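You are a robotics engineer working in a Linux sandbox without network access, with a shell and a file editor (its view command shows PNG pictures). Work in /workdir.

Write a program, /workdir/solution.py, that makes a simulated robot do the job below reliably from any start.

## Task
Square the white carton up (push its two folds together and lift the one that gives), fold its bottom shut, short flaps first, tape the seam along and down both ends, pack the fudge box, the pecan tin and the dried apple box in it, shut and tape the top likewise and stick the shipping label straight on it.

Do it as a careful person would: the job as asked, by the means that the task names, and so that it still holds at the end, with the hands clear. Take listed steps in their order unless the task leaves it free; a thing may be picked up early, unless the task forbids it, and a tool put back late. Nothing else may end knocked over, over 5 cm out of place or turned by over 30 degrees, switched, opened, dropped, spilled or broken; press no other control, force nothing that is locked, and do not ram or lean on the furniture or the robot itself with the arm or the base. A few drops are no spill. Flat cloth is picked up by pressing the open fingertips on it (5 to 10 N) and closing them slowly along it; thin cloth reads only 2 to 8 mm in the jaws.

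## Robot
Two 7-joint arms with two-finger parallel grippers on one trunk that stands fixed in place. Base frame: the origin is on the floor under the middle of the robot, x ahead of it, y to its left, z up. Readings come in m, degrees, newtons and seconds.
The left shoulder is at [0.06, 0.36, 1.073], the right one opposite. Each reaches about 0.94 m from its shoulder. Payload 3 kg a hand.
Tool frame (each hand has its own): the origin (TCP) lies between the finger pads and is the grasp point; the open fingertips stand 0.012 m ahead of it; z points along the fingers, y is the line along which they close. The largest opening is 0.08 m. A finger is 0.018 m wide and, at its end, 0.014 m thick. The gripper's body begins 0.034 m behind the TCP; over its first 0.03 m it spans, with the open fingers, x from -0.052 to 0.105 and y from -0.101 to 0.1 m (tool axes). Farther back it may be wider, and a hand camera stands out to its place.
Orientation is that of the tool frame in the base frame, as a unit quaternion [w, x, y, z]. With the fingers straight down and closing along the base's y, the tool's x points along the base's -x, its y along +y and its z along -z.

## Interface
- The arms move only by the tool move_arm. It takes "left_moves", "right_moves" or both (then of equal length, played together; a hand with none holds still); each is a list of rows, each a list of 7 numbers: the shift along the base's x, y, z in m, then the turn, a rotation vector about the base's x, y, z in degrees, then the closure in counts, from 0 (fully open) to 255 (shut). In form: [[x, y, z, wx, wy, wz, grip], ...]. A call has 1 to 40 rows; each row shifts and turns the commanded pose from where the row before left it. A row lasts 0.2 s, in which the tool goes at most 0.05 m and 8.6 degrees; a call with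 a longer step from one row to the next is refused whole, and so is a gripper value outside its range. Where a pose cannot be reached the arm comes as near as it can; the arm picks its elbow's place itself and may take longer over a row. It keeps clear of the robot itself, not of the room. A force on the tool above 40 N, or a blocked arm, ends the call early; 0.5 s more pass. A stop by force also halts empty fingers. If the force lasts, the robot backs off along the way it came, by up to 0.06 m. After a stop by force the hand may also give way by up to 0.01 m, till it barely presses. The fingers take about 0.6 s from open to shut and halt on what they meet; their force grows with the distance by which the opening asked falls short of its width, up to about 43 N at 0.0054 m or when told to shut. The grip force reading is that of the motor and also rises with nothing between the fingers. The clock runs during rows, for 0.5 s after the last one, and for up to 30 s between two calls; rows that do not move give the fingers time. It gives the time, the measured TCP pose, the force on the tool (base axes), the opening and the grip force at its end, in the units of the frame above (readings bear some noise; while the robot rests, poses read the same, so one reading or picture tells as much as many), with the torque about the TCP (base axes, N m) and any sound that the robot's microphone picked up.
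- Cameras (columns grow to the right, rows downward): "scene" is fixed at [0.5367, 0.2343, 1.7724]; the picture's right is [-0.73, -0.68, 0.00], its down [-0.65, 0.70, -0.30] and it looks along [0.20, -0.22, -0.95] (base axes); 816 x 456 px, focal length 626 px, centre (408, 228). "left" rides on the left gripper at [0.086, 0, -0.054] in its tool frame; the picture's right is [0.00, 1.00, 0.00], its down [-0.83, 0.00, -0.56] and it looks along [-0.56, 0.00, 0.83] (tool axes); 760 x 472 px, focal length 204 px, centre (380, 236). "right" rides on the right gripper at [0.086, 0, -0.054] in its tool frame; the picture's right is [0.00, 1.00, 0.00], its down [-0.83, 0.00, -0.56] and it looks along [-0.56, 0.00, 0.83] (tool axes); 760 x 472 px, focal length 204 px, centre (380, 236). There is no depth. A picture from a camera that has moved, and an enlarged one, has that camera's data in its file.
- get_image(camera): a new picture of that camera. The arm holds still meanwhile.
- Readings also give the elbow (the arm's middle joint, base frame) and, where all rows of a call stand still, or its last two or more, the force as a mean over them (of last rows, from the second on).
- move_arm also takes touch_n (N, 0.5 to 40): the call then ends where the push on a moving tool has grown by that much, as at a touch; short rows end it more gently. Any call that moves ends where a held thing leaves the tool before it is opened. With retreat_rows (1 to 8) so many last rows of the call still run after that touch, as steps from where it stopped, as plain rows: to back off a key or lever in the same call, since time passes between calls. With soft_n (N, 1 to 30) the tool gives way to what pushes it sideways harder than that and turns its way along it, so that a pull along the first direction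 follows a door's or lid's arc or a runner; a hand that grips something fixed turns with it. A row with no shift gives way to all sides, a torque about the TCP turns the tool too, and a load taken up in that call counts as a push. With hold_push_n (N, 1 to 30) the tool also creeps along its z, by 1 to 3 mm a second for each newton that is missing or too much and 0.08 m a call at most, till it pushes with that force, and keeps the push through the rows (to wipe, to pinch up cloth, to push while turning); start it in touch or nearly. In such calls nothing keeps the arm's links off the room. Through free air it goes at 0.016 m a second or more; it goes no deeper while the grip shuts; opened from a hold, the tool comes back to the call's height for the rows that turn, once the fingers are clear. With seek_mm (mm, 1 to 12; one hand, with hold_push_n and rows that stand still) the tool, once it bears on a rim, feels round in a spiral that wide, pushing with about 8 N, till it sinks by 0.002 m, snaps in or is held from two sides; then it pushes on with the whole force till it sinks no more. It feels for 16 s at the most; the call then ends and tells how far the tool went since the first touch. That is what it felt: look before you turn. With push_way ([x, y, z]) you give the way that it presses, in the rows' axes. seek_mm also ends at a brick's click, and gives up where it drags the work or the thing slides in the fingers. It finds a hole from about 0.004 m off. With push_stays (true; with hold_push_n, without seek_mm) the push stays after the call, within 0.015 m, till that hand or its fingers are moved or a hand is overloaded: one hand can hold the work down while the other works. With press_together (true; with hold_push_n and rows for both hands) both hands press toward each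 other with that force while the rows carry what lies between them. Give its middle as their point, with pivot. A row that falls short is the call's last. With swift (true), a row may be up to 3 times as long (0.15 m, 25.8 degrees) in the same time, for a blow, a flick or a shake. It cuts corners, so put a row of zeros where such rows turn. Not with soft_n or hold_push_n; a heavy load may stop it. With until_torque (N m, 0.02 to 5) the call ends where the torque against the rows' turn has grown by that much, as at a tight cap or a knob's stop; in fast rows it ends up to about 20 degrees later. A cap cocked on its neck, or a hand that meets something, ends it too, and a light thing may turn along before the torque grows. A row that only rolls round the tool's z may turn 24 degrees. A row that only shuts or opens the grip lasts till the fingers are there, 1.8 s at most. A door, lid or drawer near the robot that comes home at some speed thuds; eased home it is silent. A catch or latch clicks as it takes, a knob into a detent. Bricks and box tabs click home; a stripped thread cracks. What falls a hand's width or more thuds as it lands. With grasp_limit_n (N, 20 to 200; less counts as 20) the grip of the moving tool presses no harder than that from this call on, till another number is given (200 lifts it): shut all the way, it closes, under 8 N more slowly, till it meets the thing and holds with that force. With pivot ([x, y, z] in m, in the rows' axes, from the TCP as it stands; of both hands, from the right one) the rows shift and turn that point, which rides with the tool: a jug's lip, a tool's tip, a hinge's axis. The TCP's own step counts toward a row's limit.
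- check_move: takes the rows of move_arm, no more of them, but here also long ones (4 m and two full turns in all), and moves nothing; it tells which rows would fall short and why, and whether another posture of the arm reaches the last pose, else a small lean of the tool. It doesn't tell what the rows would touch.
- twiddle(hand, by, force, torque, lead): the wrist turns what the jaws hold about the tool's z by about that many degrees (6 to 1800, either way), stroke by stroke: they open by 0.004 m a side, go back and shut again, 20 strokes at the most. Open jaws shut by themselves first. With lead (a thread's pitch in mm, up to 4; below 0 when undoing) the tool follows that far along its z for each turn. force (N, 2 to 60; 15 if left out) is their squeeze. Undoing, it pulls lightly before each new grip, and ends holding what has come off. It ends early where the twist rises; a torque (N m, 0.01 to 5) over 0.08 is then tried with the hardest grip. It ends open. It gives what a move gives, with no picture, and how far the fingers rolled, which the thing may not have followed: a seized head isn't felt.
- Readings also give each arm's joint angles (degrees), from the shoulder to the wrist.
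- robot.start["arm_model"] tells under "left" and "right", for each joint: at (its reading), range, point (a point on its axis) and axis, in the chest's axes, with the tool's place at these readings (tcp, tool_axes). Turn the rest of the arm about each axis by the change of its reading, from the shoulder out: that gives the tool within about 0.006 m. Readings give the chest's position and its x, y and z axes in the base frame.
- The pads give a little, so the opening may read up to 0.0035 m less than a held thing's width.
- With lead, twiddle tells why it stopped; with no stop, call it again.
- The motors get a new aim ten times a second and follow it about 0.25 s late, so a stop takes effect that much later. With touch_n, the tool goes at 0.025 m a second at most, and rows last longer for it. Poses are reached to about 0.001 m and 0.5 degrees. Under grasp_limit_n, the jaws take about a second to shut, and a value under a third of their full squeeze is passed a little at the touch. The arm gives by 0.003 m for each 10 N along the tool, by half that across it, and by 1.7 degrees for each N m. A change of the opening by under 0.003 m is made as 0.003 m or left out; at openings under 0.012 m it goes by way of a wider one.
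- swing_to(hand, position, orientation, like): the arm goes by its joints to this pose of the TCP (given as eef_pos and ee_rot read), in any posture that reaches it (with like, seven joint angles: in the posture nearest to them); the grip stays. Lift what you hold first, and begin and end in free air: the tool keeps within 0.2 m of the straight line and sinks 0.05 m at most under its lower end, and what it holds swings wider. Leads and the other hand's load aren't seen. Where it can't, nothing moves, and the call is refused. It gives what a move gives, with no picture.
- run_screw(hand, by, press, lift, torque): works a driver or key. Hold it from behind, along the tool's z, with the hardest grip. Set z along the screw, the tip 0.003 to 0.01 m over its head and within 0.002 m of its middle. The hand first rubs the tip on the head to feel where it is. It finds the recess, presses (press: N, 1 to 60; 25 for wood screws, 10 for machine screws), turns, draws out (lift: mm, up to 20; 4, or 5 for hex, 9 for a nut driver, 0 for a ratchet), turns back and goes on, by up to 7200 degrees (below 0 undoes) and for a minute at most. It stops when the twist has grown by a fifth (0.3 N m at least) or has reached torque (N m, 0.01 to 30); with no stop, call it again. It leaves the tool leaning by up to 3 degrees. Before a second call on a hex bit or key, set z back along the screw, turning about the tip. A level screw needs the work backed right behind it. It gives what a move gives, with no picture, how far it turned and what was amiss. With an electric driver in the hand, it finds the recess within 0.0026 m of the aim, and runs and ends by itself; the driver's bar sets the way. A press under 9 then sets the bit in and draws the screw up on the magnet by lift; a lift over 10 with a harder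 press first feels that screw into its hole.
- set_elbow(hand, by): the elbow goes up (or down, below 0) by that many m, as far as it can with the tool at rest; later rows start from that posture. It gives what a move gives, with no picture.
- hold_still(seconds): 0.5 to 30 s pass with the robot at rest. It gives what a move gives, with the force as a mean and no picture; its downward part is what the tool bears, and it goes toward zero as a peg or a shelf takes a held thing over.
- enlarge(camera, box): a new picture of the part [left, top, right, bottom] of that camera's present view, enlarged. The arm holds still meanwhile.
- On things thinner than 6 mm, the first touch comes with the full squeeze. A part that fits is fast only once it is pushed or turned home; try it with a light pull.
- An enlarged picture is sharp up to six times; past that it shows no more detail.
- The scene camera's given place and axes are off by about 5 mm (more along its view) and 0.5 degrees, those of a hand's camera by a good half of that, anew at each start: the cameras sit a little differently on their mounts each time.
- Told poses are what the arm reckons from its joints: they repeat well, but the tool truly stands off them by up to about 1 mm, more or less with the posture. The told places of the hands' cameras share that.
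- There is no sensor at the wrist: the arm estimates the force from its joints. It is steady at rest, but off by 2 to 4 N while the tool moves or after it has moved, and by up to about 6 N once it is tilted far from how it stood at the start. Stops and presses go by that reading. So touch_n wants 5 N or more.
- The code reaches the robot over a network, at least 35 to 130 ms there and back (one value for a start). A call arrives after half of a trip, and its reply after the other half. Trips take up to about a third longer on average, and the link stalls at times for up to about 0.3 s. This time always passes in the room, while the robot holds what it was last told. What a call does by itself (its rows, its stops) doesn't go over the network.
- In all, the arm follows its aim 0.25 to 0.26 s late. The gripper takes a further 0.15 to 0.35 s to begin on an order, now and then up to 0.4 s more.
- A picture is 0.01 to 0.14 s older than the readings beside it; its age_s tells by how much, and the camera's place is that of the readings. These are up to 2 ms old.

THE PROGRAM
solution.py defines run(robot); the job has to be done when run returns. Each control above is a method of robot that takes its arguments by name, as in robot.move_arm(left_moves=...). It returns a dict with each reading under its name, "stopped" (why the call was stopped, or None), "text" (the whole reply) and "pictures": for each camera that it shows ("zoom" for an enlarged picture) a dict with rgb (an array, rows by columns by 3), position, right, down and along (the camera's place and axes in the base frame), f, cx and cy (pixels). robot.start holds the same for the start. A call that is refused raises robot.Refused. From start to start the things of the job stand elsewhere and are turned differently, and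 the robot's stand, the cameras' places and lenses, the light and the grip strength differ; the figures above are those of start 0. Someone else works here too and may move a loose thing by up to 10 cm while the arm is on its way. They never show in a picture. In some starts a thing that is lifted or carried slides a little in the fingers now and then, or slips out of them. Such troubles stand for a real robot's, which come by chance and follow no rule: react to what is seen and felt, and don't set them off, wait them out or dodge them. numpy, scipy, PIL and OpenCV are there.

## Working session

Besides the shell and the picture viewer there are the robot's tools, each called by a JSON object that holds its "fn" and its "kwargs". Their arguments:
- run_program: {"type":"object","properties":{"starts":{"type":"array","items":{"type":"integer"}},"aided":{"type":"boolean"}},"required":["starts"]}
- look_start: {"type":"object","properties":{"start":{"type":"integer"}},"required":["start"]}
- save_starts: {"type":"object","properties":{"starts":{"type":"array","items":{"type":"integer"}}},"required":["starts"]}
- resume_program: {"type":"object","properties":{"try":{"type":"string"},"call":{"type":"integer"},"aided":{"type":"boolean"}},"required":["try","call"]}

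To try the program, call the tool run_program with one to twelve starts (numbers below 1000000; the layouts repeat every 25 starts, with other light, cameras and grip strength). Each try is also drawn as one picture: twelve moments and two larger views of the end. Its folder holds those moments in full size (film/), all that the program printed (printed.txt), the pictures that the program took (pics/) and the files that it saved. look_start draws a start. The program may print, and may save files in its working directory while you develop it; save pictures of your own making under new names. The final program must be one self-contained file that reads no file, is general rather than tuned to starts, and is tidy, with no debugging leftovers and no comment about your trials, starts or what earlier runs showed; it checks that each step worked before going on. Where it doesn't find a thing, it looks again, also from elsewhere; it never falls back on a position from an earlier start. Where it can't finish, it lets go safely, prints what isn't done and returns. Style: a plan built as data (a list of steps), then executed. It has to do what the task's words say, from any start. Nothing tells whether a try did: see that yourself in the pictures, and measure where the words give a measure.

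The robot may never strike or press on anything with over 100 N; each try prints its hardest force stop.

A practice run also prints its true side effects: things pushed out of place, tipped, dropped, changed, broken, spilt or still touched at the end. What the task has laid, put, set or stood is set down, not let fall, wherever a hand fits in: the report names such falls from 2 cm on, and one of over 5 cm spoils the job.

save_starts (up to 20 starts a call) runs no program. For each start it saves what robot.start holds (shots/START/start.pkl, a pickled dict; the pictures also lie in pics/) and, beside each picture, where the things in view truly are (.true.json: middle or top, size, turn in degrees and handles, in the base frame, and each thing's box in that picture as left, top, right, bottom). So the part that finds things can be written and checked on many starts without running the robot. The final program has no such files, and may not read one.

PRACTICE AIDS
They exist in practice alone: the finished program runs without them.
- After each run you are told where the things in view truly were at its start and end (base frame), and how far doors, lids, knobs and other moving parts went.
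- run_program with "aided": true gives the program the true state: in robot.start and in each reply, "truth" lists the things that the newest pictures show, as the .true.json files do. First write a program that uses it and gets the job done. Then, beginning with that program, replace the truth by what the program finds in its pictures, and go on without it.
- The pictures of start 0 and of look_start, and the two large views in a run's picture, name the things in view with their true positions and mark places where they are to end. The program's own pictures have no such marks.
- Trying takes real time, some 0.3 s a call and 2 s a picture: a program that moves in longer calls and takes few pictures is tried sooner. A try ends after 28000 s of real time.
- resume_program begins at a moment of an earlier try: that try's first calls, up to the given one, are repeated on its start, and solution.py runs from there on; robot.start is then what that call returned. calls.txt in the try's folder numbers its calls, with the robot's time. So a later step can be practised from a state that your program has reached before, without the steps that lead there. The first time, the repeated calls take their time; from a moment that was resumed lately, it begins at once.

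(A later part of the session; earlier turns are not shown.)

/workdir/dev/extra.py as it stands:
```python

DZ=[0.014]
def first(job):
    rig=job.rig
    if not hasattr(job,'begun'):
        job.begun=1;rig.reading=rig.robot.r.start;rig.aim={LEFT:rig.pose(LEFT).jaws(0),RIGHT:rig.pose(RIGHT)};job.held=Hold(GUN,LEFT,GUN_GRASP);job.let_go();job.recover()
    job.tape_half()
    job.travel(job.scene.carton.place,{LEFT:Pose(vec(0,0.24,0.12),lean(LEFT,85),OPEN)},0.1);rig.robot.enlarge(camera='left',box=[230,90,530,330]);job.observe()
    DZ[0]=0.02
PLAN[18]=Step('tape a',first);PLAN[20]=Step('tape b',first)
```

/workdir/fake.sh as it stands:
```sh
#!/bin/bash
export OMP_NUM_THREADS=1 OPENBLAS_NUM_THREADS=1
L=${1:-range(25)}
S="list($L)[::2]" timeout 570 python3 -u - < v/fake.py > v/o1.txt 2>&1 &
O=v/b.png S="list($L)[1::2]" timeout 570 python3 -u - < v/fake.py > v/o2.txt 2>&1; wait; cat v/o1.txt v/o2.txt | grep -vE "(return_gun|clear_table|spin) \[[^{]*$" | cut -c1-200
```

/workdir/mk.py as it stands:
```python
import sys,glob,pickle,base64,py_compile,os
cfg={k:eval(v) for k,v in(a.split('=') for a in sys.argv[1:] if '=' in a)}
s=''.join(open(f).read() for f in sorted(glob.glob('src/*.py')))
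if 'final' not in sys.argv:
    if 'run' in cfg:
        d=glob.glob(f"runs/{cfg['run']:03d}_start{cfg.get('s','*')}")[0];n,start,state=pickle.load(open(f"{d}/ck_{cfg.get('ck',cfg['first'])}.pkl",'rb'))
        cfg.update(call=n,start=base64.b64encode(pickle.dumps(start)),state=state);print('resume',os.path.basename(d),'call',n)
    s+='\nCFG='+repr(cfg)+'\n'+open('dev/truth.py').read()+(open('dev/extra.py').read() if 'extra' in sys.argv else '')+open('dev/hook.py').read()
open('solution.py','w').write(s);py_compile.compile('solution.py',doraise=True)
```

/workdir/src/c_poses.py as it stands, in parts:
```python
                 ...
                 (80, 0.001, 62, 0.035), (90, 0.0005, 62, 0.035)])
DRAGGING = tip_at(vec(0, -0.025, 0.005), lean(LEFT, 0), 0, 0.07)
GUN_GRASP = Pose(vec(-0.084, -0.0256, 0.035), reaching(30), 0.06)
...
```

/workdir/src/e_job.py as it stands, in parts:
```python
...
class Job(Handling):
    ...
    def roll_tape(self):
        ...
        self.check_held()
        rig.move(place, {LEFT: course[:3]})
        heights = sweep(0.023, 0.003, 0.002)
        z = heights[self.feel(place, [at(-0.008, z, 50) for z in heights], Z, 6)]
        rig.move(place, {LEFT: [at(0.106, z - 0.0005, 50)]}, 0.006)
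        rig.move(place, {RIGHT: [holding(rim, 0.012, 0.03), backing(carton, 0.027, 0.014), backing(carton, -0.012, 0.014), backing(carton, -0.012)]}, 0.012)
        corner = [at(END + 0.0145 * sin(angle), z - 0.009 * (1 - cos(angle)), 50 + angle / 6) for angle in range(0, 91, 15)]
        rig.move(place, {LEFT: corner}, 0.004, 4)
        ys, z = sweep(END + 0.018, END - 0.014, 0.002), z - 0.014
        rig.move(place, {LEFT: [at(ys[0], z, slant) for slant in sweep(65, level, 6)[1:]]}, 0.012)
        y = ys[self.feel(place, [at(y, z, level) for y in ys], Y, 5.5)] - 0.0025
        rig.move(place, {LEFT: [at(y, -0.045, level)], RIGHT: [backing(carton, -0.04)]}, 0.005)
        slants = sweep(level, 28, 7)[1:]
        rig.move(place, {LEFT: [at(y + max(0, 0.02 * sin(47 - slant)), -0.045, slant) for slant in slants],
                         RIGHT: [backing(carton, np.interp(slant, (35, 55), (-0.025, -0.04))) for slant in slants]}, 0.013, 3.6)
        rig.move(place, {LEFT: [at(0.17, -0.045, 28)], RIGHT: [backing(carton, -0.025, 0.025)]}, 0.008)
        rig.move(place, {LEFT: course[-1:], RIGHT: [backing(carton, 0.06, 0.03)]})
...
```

```bash
cd /workdir && sed -i 's/ys, z = sweep(END + 0.018, END - 0.014, 0.002), z - 0.014/ys, z = sweep(END + 0.018, END - 0.014, 0.002), z - 0.017/' src/e_job.py && sed -i 's/DRAGGING = tip_at(vec(0, -0.025, 0.005)/DRAGGING = tip_at(vec(0, -0.025, 0.006)/' src/c_poses.py && sed -n 200,460p src/e_job.py && cat src/f_run.py
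```

```text
            count = len(sweep(start[sides[0]], 103, 8))
            rig.move(place, {side: [pushing_in(side, rim, angle) for angle in np.linspace(start[side], 103, count)]
                             + [pushing_in(side, rim, 103, -0.006)] for side in sides}, 0.008)
        rig.move(place, {LEFT: [pushing_in(LEFT, rim, angle, 0.004) for angle in (90, 60)]
                         + [tip_at(vec(0, 0.13, rim + 0.09), lean(LEFT, 60), PAD, 0.05)]}, 0.02)
        place = self.observe(carton._replace(left=58, right=105), hands=[LEFT]).place
        rig.fly(place, {LEFT: [bridging(rim, 0.07, 0.11), bridging(rim, 0.02, 0.06)]})
        rig.move(place, {LEFT: [bridging(rim, 0.016, 0.04), bridging(rim, 0.004, 0.015), bridging(rim, 0, -0.004)]}, 0.008)
        rig.move(place, {RIGHT: [pushing_in(RIGHT, rim, 90, 0.01), tip_at(vec(-0.02, -0.15, rim + 0.045), lean(RIGHT, 70), PAD, 0.05)]}, 0.02)
        if self.observe(self.scene.carton._replace(left=90, right=90), hands=[RIGHT]).right < 68:
            raise Trouble("the short flaps are not down")
        self.scene.carton = self.scene.carton._replace(far=carton.far)

    def fold_long_flaps(self):
        """Crease both long flaps in over the short ones, which then stay under them."""
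        rig, carton = self.rig, self.scene.carton
        place, rim, tilt = carton.place, carton.rim, 85

        def seize(side, angle):
            rig.fly(place, {side: [pinching(side, carton, angle, 0.05, tilt, 0.06).moved(0.04 * Z),
                                   pinching(side, carton, angle, 0.05, tilt, 0.04)]},
                    {side: [pinching(side, carton, later, 0, tilt) for later in (angle, 40, 75)]}, direct=True)
            rig.move(place, {side: [pinching(side, carton, angle, 0.05, tilt)]}, 0.02)
            self.pinch(side)

        def bend(sides, first, last, step=5):
            rig.move(place, {side: [pinching(side, carton, angle, 0, tilt) for angle in sweep(first, last, step)] for side in sides}, 0.015)

        def release(side):
            rig.grip([side], 0.03)
            rig.move(place, {side: [pinching(side, carton, 45, 0.03, tilt, 0.045)]}, 0.02)

        seize(RIGHT, carton.near)
        bend([RIGHT], carton.near, 40)
        rig.move(BASE, {LEFT: [rig.aim[LEFT].backed(0.11).jaws(0.05)]}, 0.03)
        bend([RIGHT], 40, 74)
        rig.fly(place, {LEFT: [tip_at(vec(0.05, 0.17, carton.rim + 0.13), lean(LEFT, 60), PAD, 0.05)]})
        seize(LEFT, carton.far)
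        bend([LEFT], carton.far, 75)
        bend(HANDS, 70, 50, 8)
        release(RIGHT)
        rig.fly(place, {RIGHT: [holding(rim, 0.1, OPEN, 0.06), holding(rim, 0.07, OPEN).moved(-0.007 * X)]})
        rig.move(place, {RIGHT: [holding(rim, 0.05, OPEN).moved(-0.007 * X), holding(rim, 0.036, OPEN)]}, 0.005)
        release(LEFT)
        rig.move(place, {RIGHT: [holding(rim, 0.03, OPEN), holding(rim, 0.012, 0.05), holding(rim, 0, 0.03)]}, 0.004)
        rig.move(place, {RIGHT: [holding(rim, 0.08, 0.05)]}, 0.012)
        carton = self.observe(carton._replace(near=47, far=45))
        if min(carton.near, carton.far) < 30:
            raise Trouble("the long flaps have not stayed folded")

    def spread_short_flaps(self):
        """Crease the short flaps outward so that a hand fits in."""
        rig, carton = self.rig, self.scene.carton
        place, rim, first = carton.place, carton.rim, min(0, -carton.left, -carton.right)
        rig.fly(place, both(lambda side: [pushing_out(side, rim, first, 0.015).moved(0.05 * Z)]))
        rig.move(place, both(lambda side: [pushing_out(side, rim, first, 0.012)]), 0.02)
        rig.move(place, both(lambda side: [pushing_out(side, rim, angle) for angle in sweep(first, 120, 6)]), 0.008)
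        rig.move(place, both(lambda side: [pushing_out(side, rim, angle) for angle in sweep(105, 60, 15)]
                             + [pushing_out(side, rim, 50, 0.05)]), 0.02)
        if not self.observe(carton._replace(left=-64, right=-64)).spread:
            raise Trouble("the short flaps have not stayed open")

    def spread_long_flaps(self):
        rig, carton = self.rig, self.scene.carton
        place, start = carton.place, {LEFT: carton.far, RIGHT: carton.near}
        reachable = [angle for angle in range(-60, -35, 5) if rig.arms[LEFT].slack(place.pose(pinching(LEFT, carton, angle, 0, 72))) > 0.02]
        peak = {LEFT: min(reachable, default=-35), RIGHT: -72}

        def clear(side, angle, opening, *shifts):
            return [pinching(side, carton, angle, opening, 72, out).moved(lift * Z) for out, lift in shifts]

        bends = both(lambda side: [pinching(side, carton, angle, 0, 72)
                                   for angle in np.r_[np.linspace(start[side], peak[side], 14), peak[side] * sweep(0.85, 0.5, 0.12)]])
        rig.fly(place, both(lambda side: clear(side, start[side], 0.04, (0.04, 0.07))), bends, direct=True)
        rig.move(place, both(lambda side: clear(side, start[side], 0.04, (0.03, 0.03), (0, 0))), 0.02)
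        self.pinch(*HANDS)
        rig.move(place, bends, 0.015)
        rig.grip(HANDS, 0.03)
        rig.move(place, both(lambda side: clear(side, peak[side] / 2, 0.03, (0.04, 0.01), (0.06, 0.1))), 0.02)
        carton = self.observe(carton._replace(near=peak[RIGHT] / 2, far=peak[LEFT] / 2))
        if carton.near > -20 or carton.far > -5:
            raise Trouble("the long flaps have not stayed open")

    # -------- taping

    def taped(self, side):
        """Whether the last look showed tape on that half of the seam and down that end of the carton."""
        carton = self.scene.carton
        strips = [block((-0.01, 0.01), side * sweep(0.01, 0.1, 0.01), [carton.rim + 0.002]),
                  block((-0.008, 0, 0.008), [side * END], carton.rim - sweep(0.012, 0.036, 0.006))]
        return all(self.views[side].shows((*TAPE, RED), carton.place.point(strip)).mean() > 0.7 for strip in strips)

    def hold_shut(self):
        """Bring both long flaps down with the right hand and press the carton onto the table."""
        rig, carton = self.rig, self.scene.carton
        place, rim, ajar = carton.place, carton.rim, min(carton.near, carton.far) < 75
        rig.fly(place, {RIGHT: [holding(rim, 0.1, OPEN, 0.04), holding(rim, 0.07, OPEN)]})
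        if ajar:
            rig.move(place, {RIGHT: [holding(rim, 0.03, OPEN), holding(rim, 0.012, 0.05)]}, 0.005)
            place = self.observe(carton._replace(near=78, far=78), hands=[LEFT]).place
        rig.move(place, {RIGHT: [holding(rim, 0.01, 0.03)]}, 0.004 if ajar else 0.02)
        rig.move(place, {RIGHT: [holding(rim, -0.003, 0.03)]}, 0.003)
        if ajar and rig.give(RIGHT)[2] > 0.0085:
            raise Trouble("the long flaps have caught on each other")
        rig.shift(RIGHT, float(np.clip(rig.give(RIGHT)[2] - 0.0105, -0.01, 0.005)) * Z, 0.003)
        self.observe(self.scene.carton._replace(near=90, far=90, left=90, right=90), hands=[LEFT])

    def feel(self, place, poses, direction, force):
        """Step the gun through the poses till the push on it has grown by the force or pries the jaws; give that pose's index."""
        rig, direction, pushes, shut = self.rig, rot(Z, place.yaw) @ direction, [], self.rig.opening(LEFT)
        for index, pose in enumerate(poses):
            rig.move(place, {LEFT: [pose] * 3}, 0.003)
            pushes.append(rig.force(LEFT) @ direction)
            if pushes[-1] > np.mean(sorted(pushes)[:2]) + force or rig.opening(LEFT) > shut + 0.0006:
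                return index
        return -1

    def roll_tape(self):
        """Roll tape from past the middle of the seam to its left end and, against the right hand, down the wall; then cut it."""
        rig, carton = self.rig, self.scene.carton
        place, rim = carton.place, carton.rim

        def at(y, z, slant):
            on_wall = y > END + 0.008 or z < 0
            return Place(0, y, on_wall * (carton.shear - 90)).pose(rolling(0, rim + z, slant))

        # The more level the gun, the harder it can press on the wall without turning in the jaws.
        chart = self.scene.heights(but=[GUN, CARTON])
        level = next((slant for slant in (82, 74) if clears(place.pose(at(0.125, -0.045, slant)), chart, 0.008)), 66)
        course = [at(0.1, 0.05, 48), at(-0.008, 0.05, 50), at(-0.008, 0.028, 50), at(0.106, 0.012, 50),
                  at(0.125, -0.045, level), at(0.13, -0.045, 28), at(0.21, -0.03, 35)]
        low, raised = poising(rim)
        self.carry(place.pose(low))
        rig.move(place, {LEFT: [raised]})
        rig.limber(LEFT, [place.pose(pose) for pose in course])
        self.check_held()
        rig.move(place, {LEFT: course[:3]})
        heights = sweep(0.023, 0.003, 0.002)
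        z = heights[self.feel(place, [at(-0.008, z, 50) for z in heights], Z, 6)]
        rig.move(place, {LEFT: [at(0.106, z - 0.0005, 50)]}, 0.006)
        rig.move(place, {RIGHT: [holding(rim, 0.012, 0.03), backing(carton, 0.027, 0.014), backing(carton, -0.012, 0.014), backing(carton, -0.012)]}, 0.012)
        corner = [at(END + 0.0145 * sin(angle), z - 0.009 * (1 - cos(angle)), 50 + angle / 6) for angle in range(0, 91, 15)]
        rig.move(place, {LEFT: corner}, 0.004, 4)
        ys, z = sweep(END + 0.018, END - 0.014, 0.002), z - 0.017
        rig.move(place, {LEFT: [at(ys[0], z, slant) for slant in sweep(65, level, 6)[1:]]}, 0.012)
        y = ys[self.feel(place, [at(y, z, level) for y in ys], Y, 5.5)] - 0.0025
        rig.move(place, {LEFT: [at(y, -0.045, level)], RIGHT: [backing(carton, -0.04)]}, 0.005)
        slants = sweep(level, 28, 7)[1:]
        rig.move(place, {LEFT: [at(y + max(0, 0.02 * sin(47 - slant)), -0.045, slant) for slant in slants],
                         RIGHT: [backing(carton, np.interp(slant, (35, 55), (-0.025, -0.04))) for slant in slants]}, 0.013, 3.6)
        rig.move(place, {LEFT: [at(0.17, -0.045, 28)], RIGHT: [backing(carton, -0.025, 0.025)]}, 0.008)
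        rig.move(place, {LEFT: course[-1:], RIGHT: [backing(carton, 0.06, 0.03)]})

    def tape_half(self):
        """Hold the flaps shut, tape the left half of the seam and the left end, and put the gun down."""
        self.ready_gun()
        self.centre()
        if self.taped(LEFT):
            return
        self.hold_shut()
        self.take(self.approach(GUN, neat=True))
        self.roll_tape()
        self.set_down(self.scene.things[GUN].place)
        self.observe()
        if not self.taped(LEFT):
            raise Trouble("the tape has not stuck")

    def return_gun(self):
        gun, home = self.scene.things[GUN], self.gun_home
        vacant = not cells(self.scene.heights(but=[GUN, "clutter"], margin=0), gun.at(home).roof()).any()
        if vacant and (home.distance(gun) > 0.03 or abs(wrap(gun.yaw - home.yaw)) > 15) and self.choose_hold(GUN, spot=home):
            self.transfer(GUN, spot=home)

    # -------- packing and labelling

    def slot(self, thing):
        """The hand's pose for letting go of a thing low in the carton, clear of what is in it, and how the thing then lies."""
        (_, width, height), place, arm = thing.size, self.scene.carton.place, self.rig.arms[self.held.hand]
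        chart, choices = self.scene.heights(but=[thing.name, CARTON, "clutter"], margin=0), []
        for y, dip in SLOTS:
            lands = y + height * sin(dip)
            packed = thing.resting(place.shifted(packing(y, 0, dip).p[0], lands))
            under = np.maximum(cells(chart, packed.roof()), FLOOR)
            touching = under.max() + height * cos(dip) + width / 2 * abs(sin(dip))
            points = hand_points(place.pose(packing(y, 0, dip).jaws(width + 0.012)))
            z = max(touching + 0.003 * (dip == 0), 0.047 if dip else 0.071, (cells(chart, points) - points[:, 2]).max() + 0.003)
            cost = 30 * (z - touching) + 200 * max(0, under.max() + height - 0.087) + (under < under.max() - 0.005).mean()
            cost += 500 * max(0, 0.004 - arm.slack(place.pose(packing(y, 0.2, dip))))
            choices.append((cost + 0.01 * abs(dip) + 5 * abs(lands - PACKING_ORDER[thing.name]), y, z, dip, packed._replace(lift=under.max())))
        _, y, z, dip, packed = min(choices)
        return packing(y, z, dip), packed

    def packed(self, thing):
        return self.scene.carton.holds(thing) and thing.roof()[:, 2].max() < ON_BOTTOM - 0.005

    def pack(self, name):
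        rig, scene = self.rig, self.scene
        if self.packed(scene.things[name]):
            return
        self.make_handy(name)
        self.centre()
        self.take(self.approach(name, neat=True))
        (down, packed), place, hand = self.slot(scene.things[name]), scene.carton.place, self.held.hand
        above = down.moved((0.13 + packed.size[2] - down.p[2]) * Z)
        self.carry(place.pose(above))
        rig.move(place, {hand: [down.moved(0.045 * Z)]}, 0.02)
        self.lower(place.pose(down))
        loose = down.jaws(packed.size[1] + 0.012)
        rig.grip([hand], loose.w)
        self.held, scene.things[name] = None, packed
        rig.move(place, {hand: [loose.moved((0.22 - down.p[2]) * Z)]}, 0.025)
        if not self.packed(self.sight(name, hand)):
            raise Trouble(f"the {name} is not down in the carton")
        self.observe()

    def labelled(self):
        """Whether the last look showed the label over the near half of the tape, its edge along the seam."""
        xs, ys = sweep(-0.018, 0.018, 0.001), sweep(-0.045, 0.02, 0.004)
        bare = self.views[RIGHT].shows(TAPE, self.scene.carton.place.point(block(xs, ys, [ON_BOTTOM + 0.002])))
        covered = np.ptp(xs) * (~bare).reshape(len(xs), -1).mean(axis=0)
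        return covered.min() > 0.012 and abs(np.polyfit(ys, covered, 1)[0]) < sin(10)

    def lay_label(self):
        """Peel the label off the feeder, roll it onto the lid, and pin it there while the fingers come off its glue."""
        rig, scene = self.rig, self.scene
        if self.labelled():
            return
        feeder, place, hover = scene.things[FEEDER].place, scene.carton.place, peeling(-0.04, 0.16)
        nip = [peeling(-0.018, 0.007, 0.024), peeling(0.005, 0.007, 0.024), peeling(0.007, 0.014, 0.012), peeling(0.01, 0.023)]
        lift = [peeling(x, z) for x, z in ((0.006, 0.035), (-0.006, 0.06), (-0.03, 0.1))]
        way = [Place(*feeder.toward(place, 0.4)[:2], 40).pose(nipping(-0.04, 0.26, pitch=58)), place.pose(sticking(-0.035, 0.16))]
        roll = [sticking(y, z) for y, z in ((-0.035, 0.082), (-0.05, 0.065), (-0.06, 0.046), (-0.065, 0.028))]
        self.travel(feeder, {RIGHT: hover.jaws(OPEN)}, then={RIGHT: nip + lift})
        feeder = self.sight(FEEDER, RIGHT).place
        rig.move(feeder, {RIGHT: nip[:1]}, 0.025)
        for pose in nip[1:]:
            rig.move(feeder, {RIGHT: [pose]}, 0.005, grasp_limit_n=200)
        rig.grip([RIGHT], 0)
        rig.move(feeder, {RIGHT: lift + [hover]}, 0.012)
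        if scene.look(RIGHT)[0].shows(WHITE, feeder.point(lattice(((0, 0.05), (-0.03, 0.03), LABEL[:2, 2]), 0.005))).mean() > 0.4:
            raise Trouble("the label has stayed on the feeder")
        rig.fly(BASE, {RIGHT: way}, {RIGHT: [place.pose(pose) for pose in roll]}, direct=True)
        rig.move(place, {RIGHT: roll}, 0.005)
        rig.fly(place, {LEFT: [dabbing(0.06, 0.1), dabbing(0.022, 0.02)]})
        rig.move(place, {LEFT: [dabbing(0.022, -0.002)]}, 0.003)
        rig.grip([RIGHT], 0.012)
        rig.move(place, {RIGHT: [sticking(-0.095, 0.028, 0.012)]}, 0.003)
        rig.move(place, {RIGHT: [sticking(-0.19, 0.11, 0.012)], LEFT: [dabbing(0.022, 0.03)]}, 0.03)
        self.observe()
        if not self.labelled():
            raise Trouble("the label does not lie straight on the lid")

    def press_label(self):
        rig, place = self.rig, self.scene.carton.place
        rig.fly(place, {LEFT: [dabbing(0.06, 0.1), dabbing(0.032, 0.02)]})
        for opening, ys in ((0.04, sweep(0.032, -0.063, 0.02)), (0.012, sweep(-0.054, 0.022, 0.04))):
            rig.move(place, {LEFT: [dabbing(y, z, opening) for y in ys for z in (0.009, 0.004, 0.001, -0.002, -0.002, 0.009)]})
        rig.shift(LEFT, 0.03 * Z)
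        self.observe()
        if not self.labelled():
            raise Trouble("the label has not stuck")


# A step that fails is begun again from so many steps back.
Step = namedtuple("Step", "what action arguments back", defaults=[(), 0])
PLAN = [
    Step("find the things", Job.survey),
    Step("make room", Job.clear_table),
    Step("square the carton up", Job.square_up, back=1),
    Step("stand it bottom up", Job.stand_up),
    Step("fold the bottom's short flaps", Job.fold_short_flaps),
    Step("fold the bottom's long flaps", Job.fold_long_flaps, back=1),
    Step("tape one half of the bottom", Job.tape_half),
    Step("turn the carton round", Job.spin),
    Step("tape the other half of the bottom", Job.tape_half),
    Step("lay the carton on its side", Job.lay_down),
    Step("stand it on its bottom", Job.stand_up),
    Step("spread the top's short flaps", Job.spread_short_flaps),
    Step("spread the top's long flaps", Job.spread_long_flaps),
    *(Step(f"pack the {name}", Job.pack, (name,)) for name in PACKING_ORDER),
    Step("fold the top's short flaps", Job.fold_short_flaps),
    Step("fold the top's long flaps", Job.fold_long_flaps, back=1),
    Step("tape one half of the top", Job.tape_half),
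    Step("turn the carton round again", Job.spin),
    Step("tape the other half of the top", Job.tape_half),
    Step("lay the label on the lid", Job.lay_label),
    Step("press the label down", Job.press_label),
    Step("put the tape gun back", Job.return_gun),
]
ATTEMPTS = 6


def run(robot):
    job, index, failures, upset = Job(robot), 0, Counter(), False
    while index < len(PLAN):
        step = PLAN[index]
        try:
            if upset:
                job.recover()
            step.action(job, *step.arguments)
            index, upset = index + 1, False
        except (Trouble, robot.Refused) as trouble:
            print(f"Could not {step.what}: {trouble}.")
            job.let_go()
            failures[index] += 1
            if failures[index] == ATTEMPTS:
                print("Not done: " + "; ".join(later.what for later in PLAN[index:]) + ".")
                return
            index, upset = index - step.back, True
    print("The carton is packed, taped and labelled.")
```

```bash
cd /workdir && ./fake.sh | grep -v "^   t \|station" | head; rm -rf dev/src_076; cp -r src dev/src_076; python3 mk.py truth=0 tol=15 fmax=32 cap=1500 zoom=0; wc -l solution.py
```

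```text
   18 tape_half  {'jumpl': [36.313, '[35 10 -30 127 162 21 -129]', 'roll_tape:31<tape_half:8']}
   18 tape_half  {'missl': [0.006, '[-162 -97 92 78 126 89 86] 0.078', 'carry:13<set_down:3<tape_half:9']}
   20 tape_half  {'missl': [0.006, '[-162 -97 92 78 126 89 86] 0.078', 'carry:13<set_down:3<tape_half:9']}
   20 tape_half  {'jumpl': [37.083, '[1 5 2 131 162 21 -135]', 'roll_tape:31<tape_half:8']}
   20 tape_half  {'jumpl': [45.328, '[24 7 -20 130 162 21 -132]', 'roll_tape:31<tape_half:8']}
2251 solution.py
```

```bash
cd /workdir && cat fake.sh; ./fake.sh > /tmp/fake.out; grep -n -B3 "jump\|miss" /tmp/fake.out | cut -c1-200; cat src/c_poses.py
```

```text
#!/bin/bash
export OMP_NUM_THREADS=1 OPENBLAS_NUM_THREADS=1
L=${1:-range(25)}
S="list($L)[::2]" timeout 570 python3 -u - < v/fake.py > v/o1.txt 2>&1 &
O=v/b.png S="list($L)[1::2]" timeout 570 python3 -u - < v/fake.py > v/o2.txt 2>&1; wait; cat v/o1.txt v/o2.txt | grep -vE "(return_gun|clear_table|spin) \[[^{]*$" | cut -c1-200
1-0 station [0.675 0.125 0.   ] D 0.783
2:   18 tape_half  {'jumpl': [36.313, '[35 10 -30 127 162 21 -129]', 'roll_tape:31<tape_half:8']}
--
16-14 station [0.625 0.1   0.   ] D 0.729
17-   t 906 16 swings 1l 2l 3l 6l 7r 7l 8l 11r 15r 18l 19r 20l 21r
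18-16 station [0.65  0.165 0.   ] D 0.79
19:   18 tape_half  {'missl': [0.006, '[-162 -97 92 78 126 89 86] 0.078', 'carry:13<set_down:3<tape_half:9']}
20:   20 tape_half  {'missl': [0.006, '[-162 -97 92 78 126 89 86] 0.078', 'carry:13<set_down:3<tape_half:9']}
--
26-22 station [0.62  0.195 0.   ] D 0.788
27-   t 926 14 swings 1l 1r 2l 2r 6l 7r 8l 11r 14r 18l 19r 20l
28-24 station [0.655 0.145 0.   ] D 0.78
29:   20 tape_half  {'jumpl': [37.083, '[1 5 2 131 162 21 -135]', 'roll_tape:31<tape_half:8']}
--
37-7 station [0.645 0.185 5.   ] D 0.8
38-   t 913 18 swings 1l 2l 3l 6l 7r 11r 15r 18l 20l
39-9 station [0.665 0.135 0.   ] D 0.782
40:   20 tape_half  {'jumpl': [45.328, '[24 7 -20 130 162 21 -132]', 'roll_tape:31<tape_half:8']}


# ---------------------------------------------------------------- hand poses, in the frames of the things

SURVEY = {LEFT: Pose(vec(0.66, 0.52, 0.42), lean(LEFT, 34), OPEN), RIGHT: Pose(vec(0.66, -0.2, 0.42), lean(RIGHT, 34), OPEN)}
HOME = {LEFT: Pose(vec(0.05, 0.25, 0.3), lean(LEFT, 65), OPEN), RIGHT: Pose(vec(-0.07, -0.25, 0.3), lean(RIGHT, 65), OPEN)}
PEERING = {side: Pose(vec(0, side * 0.18, 0.3), lean(side, 40), OPEN) for side in HANDS}
SQUARE = 72
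FOLD = (LENGTH + WIDTH) / 2
# While the carton rises: its shear, the squeeze, and the lean and height of the left hand.
RISE = np.array([(2, 0.009, 15, 0.003), (7, 0.009, 15, 0.003), (10, 0.008, 15, 0.003), (16, 0.005, 19, 0.005),
                 (25, 0.004, 25, 0.007), (40, 0.003, 35, 0.0125), (55, 0.002, 45, 0.022), (70, 0.002, 55, 0.03),
                 (80, 0.001, 62, 0.035), (90, 0.0005, 62, 0.035)])
DRAGGING = tip_at(vec(0, -0.025, 0.006), lean(LEFT, 0), 0, 0.07)
GUN_GRASP = Pose(vec(-0.084, -0.0256, 0.035), reaching(30), 0.06)
LABEL_LINE = -0.028
PACKING_TILT = 12
# Where along the carton each of the goods had best lie, and where the hand fits in, upright or dipped sideways.
PACKING_ORDER = {FUDGE: -0.05, TIN: 0.04, APPLE: -0.05}
SLOTS = [(y, 0) for y in sweep(-0.05, 0.05, 0.01)] + [(side * y, side * 20) for side in HANDS for y in (0.037, 0.046, 0.055)]


def both(path):
    return {side: path(side) for side in HANDS}


def gun_grasps(gun, neat):
    """Poses for taking the gun by its handle as it lies on either side at the origin, best first, clear of its side plate."""
    roll, pitch = GUN_RESTS[gun.stance]
    slants = [(0, 0, (0, 30))] if neat else product(
        (0, 12, -12), (-0.018 if roll else 0.004, -0.035, -0.07), ((180, -8), (180, 20), (0, 30), (0, 5)))
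    return [Pose(GUN_GRASP.p * (1, cos(roll), 1) + offset * X, rot(X, dip) @ rot(Z, turn) @ reaching(tilt), GUN_GRASP.w).turned(rot(Y, pitch))
            for dip, offset, (turn, tilt) in slants]


def grasps(thing, neat):
    """Poses for taking a thing that rests at the origin, best first. Jaws that close askew turn it to their line."""
    if thing.name == GUN:
        return gun_grasps(thing, neat)
    length, width, height = thing.size
    spare, rolls, tilts = max(0, length - width) / 2, (0, 12, -12, 22, -22, 30, -30), (PACKING_TILT, 0, 25, 38, -12, 50)
    slants = [(0, 0, PACKING_TILT, 0)] if neat else [
        *product([0], rolls, tilts, sorted({0, -spare, spare}, key=abs)),
        *product((28, -28), rolls, tilts, [0]),
        *product((40, -40, 47, -47), (0, 12, -12), (50, 60), [-spare])]
    turns = sorted(range(0, 360, max(15, thing.period)), key=lambda turn: abs(wrap(thing.yaw + turn + 20)))
    return [Pose(vec(offset, 0, height - (0 if neat else 0.005)), rot(Z, skew) @ rot(X, roll) @ reaching(tilt),
                 OPEN if skew else min(width + 0.022, OPEN)).turned(rot(Z, turn)) for skew, roll, tilt, offset in slants for turn in turns]


def hovering(pose):
    return pose.moved(0.11 * Z).jaws(OPEN)


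def packing(y, z, dip):
    return Pose(vec(-0.012, y, z), rot(X, dip) @ reaching(PACKING_TILT), 0)


def squaring(shear, slide, gap=0):
    """Both hands at the folds of a rising carton, in the frame it had when flat."""
    squeeze, tilt, height = (np.interp(shear, RISE[:, 0], column) for column in RISE.T[1:])
    slid = slide * max(0, 1 - cos(shear) / cos(40))
    inset = (height * cos(shear) / sin(shear) if shear > 30 else 0) - BOARD * sin(shear)
    foot = FOLD - slid - inset - squeeze + gap
    head = FOLD - LENGTH - slid - WIDTH * cos(shear) - BOARD * sin(shear) + squeeze - gap
    return {LEFT: tip_at(vec(0, foot, height), lean(LEFT, tilt), PAD, 0.03),
            RIGHT: tip_at(vec(0, head, 0.0035 + 0.146 * sin(shear)), lean(RIGHT, 20), PAD, 0.03)}


def locking(angle, gap=0):
    """The shut left fingers as they fold in the near short flap of the squared, lying carton."""
    along, normal = vec(-cos(angle), -sin(angle), 0), vec(-sin(angle), cos(angle), 0)
    R = rot(Z, max(15, (angle - 30) * 0.62)) @ lean(LEFT, 72)
    corners = block((-PAD, PAD), (-FINGER, FINGER), [0]) @ R.T
    point = vec(-0.0455, LENGTH / 2, 0.095) + 0.06 * along + normal * (BOARD + gap - (corners @ normal).min())
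    return tip_at(point, R, 0, 0)


def lifting(rim, angle, opening, lift=0):
    """The left hand on the upper flap of a lying carton that is turned up by the angle."""
    half = (rim + FLAP) / 2
    pinch = Pose(vec(SIDE - BOARD / 2, 0.06, half - 0.011), lean(LEFT, 40), opening).turned(rot(Y, angle - 90))
    return pinch.moved(Z * (SIDE * cos(angle) + half * sin(angle) + lift))


def clasping(side, angle, squeeze, lift=0):
    """A hand on an end wall of the carton that is turned from its flaps onto its side by the angle."""
    point = rot(Y, angle) @ vec(-0.05, side * (END - squeeze), 0.06) + Z * (SIDE * sin(angle) + 0.09 * cos(angle) + lift)
    roll = rot(Y, angle - 75)
    return tip_at(point + PAD * roll @ Z, roll @ lean(side, 81), PAD, 0.02)


def pushing_in(side, rim, angle, gap=0):
    """Fingertips on the outside of a short flap."""
    along, normal = vec(0, -side * sin(angle), cos(angle)), vec(0, side * cos(angle), sin(angle))
    R = lean(side, 70)
    gap += BOARD + max(0, -2 * PAD * R[:, 0] @ normal)
    point = vec(0, side * LENGTH / 2, rim - 0.003) + along * np.interp(angle, (-65, 0), (0.056, 0.036)) + gap * normal
    return tip_at(point, R, -PAD, 0.05)


def pushing_out(side, rim, angle, gap=0):
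    """Fingertips on the inside of a short flap that is folded out by the angle."""
    along, normal = vec(0, side * sin(angle), cos(angle)), vec(0, -side * cos(angle), sin(angle))
    point = vec(0, side * LENGTH / 2, rim - 0.005) + 0.058 * along + normal * (gap + 0.006 * cos(min(90, 3 * angle)))
    return tip_at(point, lean(side, 20), -PAD, 0.04)


def bridging(rim, y, z):
    """The open left hand, with a finger over each short flap."""
    return tip_at(vec(0.005, y, rim + z), rot(Z, 180) @ reaching(18), -PAD, OPEN)


def pinching(side, carton, angle, opening, tilt, out=0):
    """The left hand on the end of the far long flap, or the right one on that of the near one."""
    hinge = vec(side * WIDTH / 2, side * (0.096 + out - WIDTH / 2 * cos(carton.shear)), carton.rim + 0.0005)
    return Pose(vec(side * BOARD / 2, 0, 0.058), lean(side, tilt), opening).turned(rot(Y, -side * angle)).moved(hinge)


def holding(rim, z, opening, out=0):
    """The right hand over the end of the seam, with a finger on each long flap."""
    return tip_at(vec(0, -0.085 - out, rim + z), lean(RIGHT, 55), -PAD, opening)


def backing(carton, z, gap=0.003):
    """The right fingertips behind the end wall."""
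    return Place(0, -END - gap, carton.shear - 90).pose(tip_at((carton.rim + z) * Z, lean(RIGHT, 55), PAD, 0.07))


def sliding(side, carton, gap, tilt=79):
    """A hand on a long flap of the spread carton, or on an end wall of another; it has hold where the gap is below zero."""
    if carton.spread:
        return pinching(side, carton, carton.far if side == LEFT else carton.near, 0.04 * (gap >= 0), 72, max(0, gap))
    return tip_at(vec(0, side * (END + gap), carton.rim - 0.014), lean(side, tilt), PAD, 0.06)


def nudging(rim, half, offset, side, angle, gap=0, lift=0):
    """Shut fingers against a wall near its corner, for turning the carton on the spot."""
    R = lean(LEFT, 25) if side == LEFT else rot(Z, -30) @ lean(RIGHT, 35)
    normal = side * rot(Z, angle) @ X
    along = np.cross(Z, normal)
    tips = block((-PAD, PAD), (-FINGER, FINGER), (-0.008, TIP)) @ R.T
    point = normal * (half + gap - (tips @ normal).min()) + along * (offset - tips.mean(0) @ along)
    return Pose(point + Z * (rim + lift - 0.022 - tips[:, 2].min()), R, 0)


def rolling(y, z, slant):
    """The hand that has the gun's roller at (0, y, z) and its handle slanted to the left from upright."""
    axes = np.column_stack([vec(0, -sin(slant), -cos(slant)), vec(0, -cos(slant), sin(slant)), -X])
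    return GUN_GRASP.jaws(0).moved(-ROLLER).turned(axes).moved(vec(0, y, z))


def poising(rim):
    """The hand with the gun upright beside the carton, turned to where the elbow can swing freely: low, and then raised."""
    return [Place(0.02, 0.19, -25).pose(rolling(0, z, slant)) for z, slant in ((0.045, 55), (rim + 0.06, 44))]


def passing(roll=0):
    """The left hand as it holds the gun up, and the right one at the handle's end, rolled round it."""
    left = Place(0.67, -0.18, -30).pose(rolling(0, 0.11, 10))
    axes = left.R @ GUN_GRASP.R.T
    end = vec(HANDLE[0, 0] + 0.008, *HANDLE.mean(axis=0)[1:])
    return left, Pose(left.p + axes @ (end - GUN_GRASP.p), axes @ rot(X, roll) @ reaching(90), 0)


def nipping(x, z, opening=0, pitch=42):
    """Jaws above one another that point along x and down by the pitch."""
    return Pose(vec(x, 0, z), reaching(90 - pitch) @ rot(Z, 90), opening)


def peeling(x, z, opening=0):
    """The jaws at the free edge of the label on its feeder, shifted by x and z."""
    return nipping(LABEL[0, 0] + x, LABEL[0, 2] + z, opening)


def sticking(y, z, opening=0, pitch=35):
    """The right hand with the label, over the near half of the lid."""
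    return nipping(y, ON_BOTTOM + z, opening, pitch).turned(rot(Z, 90)).moved(LABEL_LINE * X)


def dabbing(y, z, opening=0.04):
    """The left fingertips over the label on the lid."""
    return tip_at(vec(LABEL_LINE, y, ON_BOTTOM + z), lean(LEFT, 40), -PAD, opening)


def clears(pose, chart, margin=0.003):
    """Whether the hand stays above the heights of the chart."""
    points = hand_points(pose)
    return (points[:, 2] > cells(chart, points) + margin).all()


def ceiling(points):
    """A chart of how high a thing may stand without meeting the points."""
    chart = np.ones(GRID.shape[:2], np.float32)
    np.minimum.at(chart.reshape(-1), cells(np.arange(chart.size).reshape(chart.shape), points), points[:, 2])
    return cv2.erode(chart, np.ones((5, 5)))


def pokes(points, limit):
    """Whether any of the points stands higher than the chart allows."""
    return (cells(limit, points) < points[..., 2] + 0.003).any(axis=-1)


LID = lattice(((-SIDE, SIDE), (-END, END), (ON_BOTTOM, ON_BOTTOM)), 0.015)
# How low the carton and the hands come around the place where it is worked on.
WORK_ROOM = np.vstack([[rot(Z, turn) @ (0.133, 0, 0) for turn in range(0, 360, 6)]] + [lattice((xs, ys, (z, z)), 0.015) for xs, ys, z in [
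    ((-0.1, 0.1), (-0.12, 0.12), 0.0),
    ((-0.12, 0.12), (-0.12, 0.12), 0.06),
    ((-0.1, 0.1), (-0.19, 0.19), 0.05),
    ((-0.08, 0.08), (-0.21, 0.21), 0.015),
    ((-0.06, 0.08), (-0.26, 0.26), 0.067),
    ((-0.12, -0.06), (-0.26, 0.26), 0.045),
    ((-0.24, -0.14), (-0.22, -0.12), 0.03),
    ((0.14, 0.22), (0.12, 0.22), 0.05),
]])
```

{"fn": "run_program", "kwargs": {"starts": [163,164,165,166,167,168,169,170,171,172,173,174], "aided": true}}

```text
start 163: the program ran to its end; ended at 1111 s after 495 calls; force stops 0; side effects: none; picture: runs/076_start163/film.png
truly, at the start (base frame, m): fudge box middle [0.65, -0.035, 0.758], turned -164.0 degrees; white carton inside top [0.701, 0.348, 0.818], turned -80.0 degrees; pecan tin middle [0.764, -0.037, 0.771], turned -52.0 degrees; dried apple box middle [0.653, -0.144, 0.76], turned -82.0 degrees; shipping label middle [0.873, -0.027, 0.815], turned -100.0 degrees; white carton left bottom flap middle [0.655, 0.376, 0.748], turned to 0.0 degrees (shut 90.0, open 0.0); white carton front bottom flap middle [0.657, 0.341, 0.742], turned to 0.0 degrees (shut 90.0, open 0.0); white carton back bottom flap middle [0.684, 0.193, 0.751], turned to 0.0 degrees (shut 90.0, open 0.0); white carton left wall middle [0.738, 0.391, 0.748], turned to 2.0 degrees (shut 90.0, open 0.0); label feeder middle [0.899, -0.031, 0.777], turned -100.0 degrees; white carton right bottom flap middle [0.694, 0.159, 0.744], turned to -0.0 degrees (shut 90.0, open 0.0); white carton back wall middle [0.771, 0.209, 0.751], turned to 178.0 degrees (shut 90.0, open 0.0); white carton right wall middle [0.778, 0.174, 0.744], turned to 2.0 degrees (shut 90.0, open 0.0)
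truly, at the end (base frame, m): white carton middle [0.753, 0.168, 0.792], turned -91.0 degrees; shipping label middle [0.649, 0.153, 0.845], turned 0.0 degrees; white carton right top flap middle [0.674, 0.092, 0.839], turned to 89.8 degrees (shut 90.0, open 0.0); white carton left top flap middle [0.678, 0.239, 0.839], turned to 89.8 degrees (shut 90.0, open 0.0); white carton right wall middle [0.675, 0.054, 0.792], turned to 87.4 degrees (shut 90.0, open 0.0); white carton left wall middle [0.677, 0.277, 0.792], turned to 87.4 degrees (shut 90.0, open 0.0); white carton back top flap middle [0.637, 0.163, 0.843], turned to 90.2 degrees (shut 90.0, open 0.0); white carton front top flap middle [0.714, 0.168, 0.843], turned to 90.1 degrees (shut 90.0, open 0.0); white carton back wall middle [0.599, 0.163, 0.792], turned to 92.6 degrees (shut 90.0, open 0.0); blue tape gun middle [0.825, 0.625, 0.769], turned -22.0 degrees; label feeder middle [0.899, -0.031, 0.777], turned -100.0 degrees
truly, parts that move: white carton left bottom flap turns from 90 (shut) to 0 (open) degrees: 0 at the start, 0 to 108.9 on the way, 89.7 at the end; white carton front bottom flap turns from 90 (shut) to 0 (open) degrees: 0 at the start, -4.5 to 90.3 on the way, 90 at the end; white carton back bottom flap turns from 90 (shut) to 0 (open) degrees: 0 at the start, -1.3 to 90.3 on the way, 90 at the end; white carton left wall turns from 90 (shut) to 0 (open) degrees: 2 at the start, 2 to 92.9 on the way, 87.4 at the end; white carton right bottom flap turns from 90 (shut) to 0 (open) degrees: -0 at the start, -0 to 105.5 on the way, 89.7 at the end; white carton back wall turns from 90 (shut) to 0 (open) degrees: 178 at the start, 87.1 to 178 on the way, 92.6 at the end; white carton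 right wall turns from 90 (shut) to 0 (open) degrees: 2 at the start, 2 to 92.9 on the way, 87.4 at the end; white carton left top flap turns from 90 (shut) to 0 (open) degrees: 0 at the start, -126.9 to 101.1 on the way, 89.8 at the end

start 164: the program ran to its end; ended at 1160 s after 558 calls; force stops 0; side effects: none; picture: runs/076_start164/film.png
truly, at the start (base frame, m): fudge box middle [0.709, -0.354, 0.758], turned 6.0 degrees; white carton inside top [0.696, 0.142, 0.818], turned -90.0 degrees; pecan tin middle [0.604, -0.224, 0.771], turned 53.0 degrees; dried apple box middle [0.556, -0.345, 0.76], turned 163.0 degrees; shipping label middle [0.769, -0.222, 0.815], turned -77.0 degrees; white carton left bottom flap middle [0.655, 0.177, 0.748], turned to 0.0 degrees (shut 90.0, open 0.0); white carton front bottom flap middle [0.652, 0.142, 0.742], turned to 0.0 degrees (shut 90.0, open 0.0); white carton left wall middle [0.74, 0.178, 0.748], turned to 2.0 degrees (shut 90.0, open 0.0); white carton back bottom flap middle [0.653, -0.008, 0.751], turned to 0.0 degrees (shut 90.0, open 0.0); white carton right bottom flap middle [0.657, -0.043, 0.744], turned to -0.0 degrees (shut 90.0, open 0.0); white carton back wall middle [0.742, -0.007, 0.751], turned to 178.0 degrees (shut 90.0, open 0.0); white carton left top flap middle [0.825, 0.178, 0.748], turned to 0.0 degrees (shut 90.0, open 0.0); label feeder middle [0.794, -0.216, 0.777], turned -77.0 degrees; white carton right wall middle [0.742, -0.042, 0.744], turned to 2.0 degrees (shut 90.0, open 0.0); white carton front top flap middle [0.829, 0.143, 0.742], turned to 0.0 degrees (shut 90.0, open 0.0); blue tape gun middle [0.738, 0.376, 0.769], turned 3.0 degrees
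truly, at the end (base frame, m): white carton middle [0.695, 0.095, 0.792], turned -93.0 degrees; shipping label middle [0.59, 0.08, 0.845], turned -4.0 degrees; white carton right top flap middle [0.613, 0.022, 0.839], turned to 89.9 degrees (shut 90.0, open 0.0); white carton right wall middle [0.612, -0.016, 0.792], turned to 87.4 degrees (shut 90.0, open 0.0); blue tape gun middle [0.739, 0.376, 0.769], turned 4.0 degrees; white carton left wall middle [0.624, 0.207, 0.792], turned to 87.4 degrees (shut 90.0, open 0.0); white carton back top flap middle [0.579, 0.094, 0.843], turned to 90.2 degrees (shut 90.0, open 0.0); white carton front top flap middle [0.657, 0.097, 0.843], turned to 90.2 degrees (shut 90.0, open 0.0); white carton back wall middle [0.541, 0.096, 0.792], turned to 92.6 degrees (shut 90.0, open 0.0); label feeder middle [0.794, -0.216, 0.777], turned -77.0 degrees; white carton front bottom flap middle [0.657, 0.097, 0.742], turned to 90.0 degrees (shut 90.0, open 0.0)
truly, parts that move: white carton left bottom flap turns from 90 (shut) to 0 (open) degrees: 0 at the start, 0 to 109.1 on the way, 89.7 at the end; white carton front bottom flap turns from 90 (shut) to 0 (open) degrees: 0 at the start, -2.3 to 90.3 on the way, 90 at the end; white carton left wall turns from 90 (shut) to 0 (open) degrees: 2 at the start, 2 to 93.3 on the way, 87.4 at the end; white carton back bottom flap turns from 90 (shut) to 0 (open) degrees: 0 at the start, -2.6 to 90.3 on the way, 90 at the end; white carton right bottom flap turns from 90 (shut) to 0 (open) degrees: -0 at the start, -0 to 107.4 on the way, 89.7 at the end; white carton back wall turns from 90 (shut) to 0 (open) degrees: 178 at the start, 86.7 to 178 on the way, 92.6 at the end; white carton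 left top flap turns from 90 (shut) to 0 (open) degrees: 0 at the start, -127.1 to 101.2 on the way, 89.9 at the end; white carton right wall turns from 90 (shut) to 0 (open) degrees: 2 at the start, 2 to 93.3 on the way, 87.4 at the end

start 165: the program ran to its end; ended at 1210 s after 576 calls; force stops 0; side effects: none; picture: runs/076_start165/film.png
truly, at the start (base frame, m): fudge box middle [0.62, -0.094, 0.758], turned 163.0 degrees; white carton inside top [0.601, 0.25, 0.818], turned -91.0 degrees; pecan tin middle [0.784, -0.069, 0.771], turned -39.0 degrees; dried apple box middle [0.604, -0.257, 0.76], turned 79.0 degrees; shipping label middle [0.754, -0.209, 0.815], turned -73.0 degrees; label feeder middle [0.778, -0.201, 0.777], turned -73.0 degrees; white carton left bottom flap middle [0.562, 0.286, 0.748], turned to 0.0 degrees (shut 90.0, open 0.0); white carton front bottom flap middle [0.557, 0.251, 0.742], turned to 0.0 degrees (shut 90.0, open 0.0); white carton left wall middle [0.647, 0.285, 0.748], turned to 2.0 degrees (shut 90.0, open 0.0); white carton right bottom flap middle [0.559, 0.066, 0.744], turned to -0.0 degrees (shut 90.0, open 0.0); white carton right wall middle [0.643, 0.065, 0.744], turned to 2.0 degrees (shut 90.0, open 0.0); white carton back bottom flap middle [0.555, 0.101, 0.751], turned to 0.0 degrees (shut 90.0, open 0.0); white carton back wall middle [0.644, 0.1, 0.751], turned to 178.0 degrees (shut 90.0, open 0.0); white carton right top flap middle [0.728, 0.064, 0.744], turned to -0.0 degrees (shut 90.0, open 0.0); white carton left top flap middle [0.731, 0.284, 0.748], turned to 0.0 degrees (shut 90.0, open 0.0); white carton back top flap middle [0.733, 0.099, 0.751], turned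 to 0.0 degrees (shut 90.0, open 0.0)
truly, at the end (base frame, m): white carton middle [0.725, 0.152, 0.792], turned -99.0 degrees; shipping label middle [0.616, 0.147, 0.845], turned -9.0 degrees; white carton right top flap middle [0.636, 0.088, 0.839], turned to 89.9 degrees (shut 90.0, open 0.0); white carton left top flap middle [0.661, 0.233, 0.839], turned to 89.9 degrees (shut 90.0, open 0.0); white carton right wall middle [0.632, 0.05, 0.792], turned to 87.4 degrees (shut 90.0, open 0.0); white carton left wall middle [0.665, 0.271, 0.792], turned to 87.4 degrees (shut 90.0, open 0.0); blue tape gun middle [0.807, 0.462, 0.769], turned -14.0 degrees; white carton back top flap middle [0.61, 0.163, 0.843], turned to 90.2 degrees (shut 90.0, open 0.0); white carton front top flap middle [0.687, 0.158, 0.843], turned to 90.2 degrees (shut 90.0, open 0.0); white carton back wall middle [0.572, 0.169, 0.792], turned to 92.6 degrees (shut 90.0, open 0.0); label feeder middle [0.778, -0.201, 0.777], turned -73.0 degrees; white carton back bottom flap middle [0.61, 0.163, 0.742], turned to 90.0 degrees (shut 90.0, open 0.0)
truly, parts that move: white carton left bottom flap turns from 90 (shut) to 0 (open) degrees: 0 at the start, 0 to 107.7 on the way, 89.7 at the end; white carton front bottom flap turns from 90 (shut) to 0 (open) degrees: 0 at the start, -3.7 to 90.3 on the way, 90 at the end; white carton left wall turns from 90 (shut) to 0 (open) degrees: 2 at the start, 2 to 94.8 on the way, 87.4 at the end; white carton right bottom flap turns from 90 (shut) to 0 (open) degrees: -0 at the start, -0 to 107.3 on the way, 89.7 at the end; white carton right wall turns from 90 (shut) to 0 (open) degrees: 2 at the start, 2 to 87.7 on the way, 87.4 at the end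; white carton back bottom flap turns from 90 (shut) to 0 (open) degrees: 0 at the start, -1.5 to 90.3 on the way, 90 at the end; white carton back wall turns from 90 (shut) to 0 (open) degrees: 178 at the start, 85.2 to 178 on the way, 92.6 at the end; white carton right top flap turns from 90 (shut) to 0 (open) degrees: -0 at the start, -127.3 to 103.8 on the way, 89.9 at the end

start 166: the program did not end by itself; ended at 631 s after 248 calls; force stops 0; side effects: gift gun on the floor; picture: runs/076_start166/film.png
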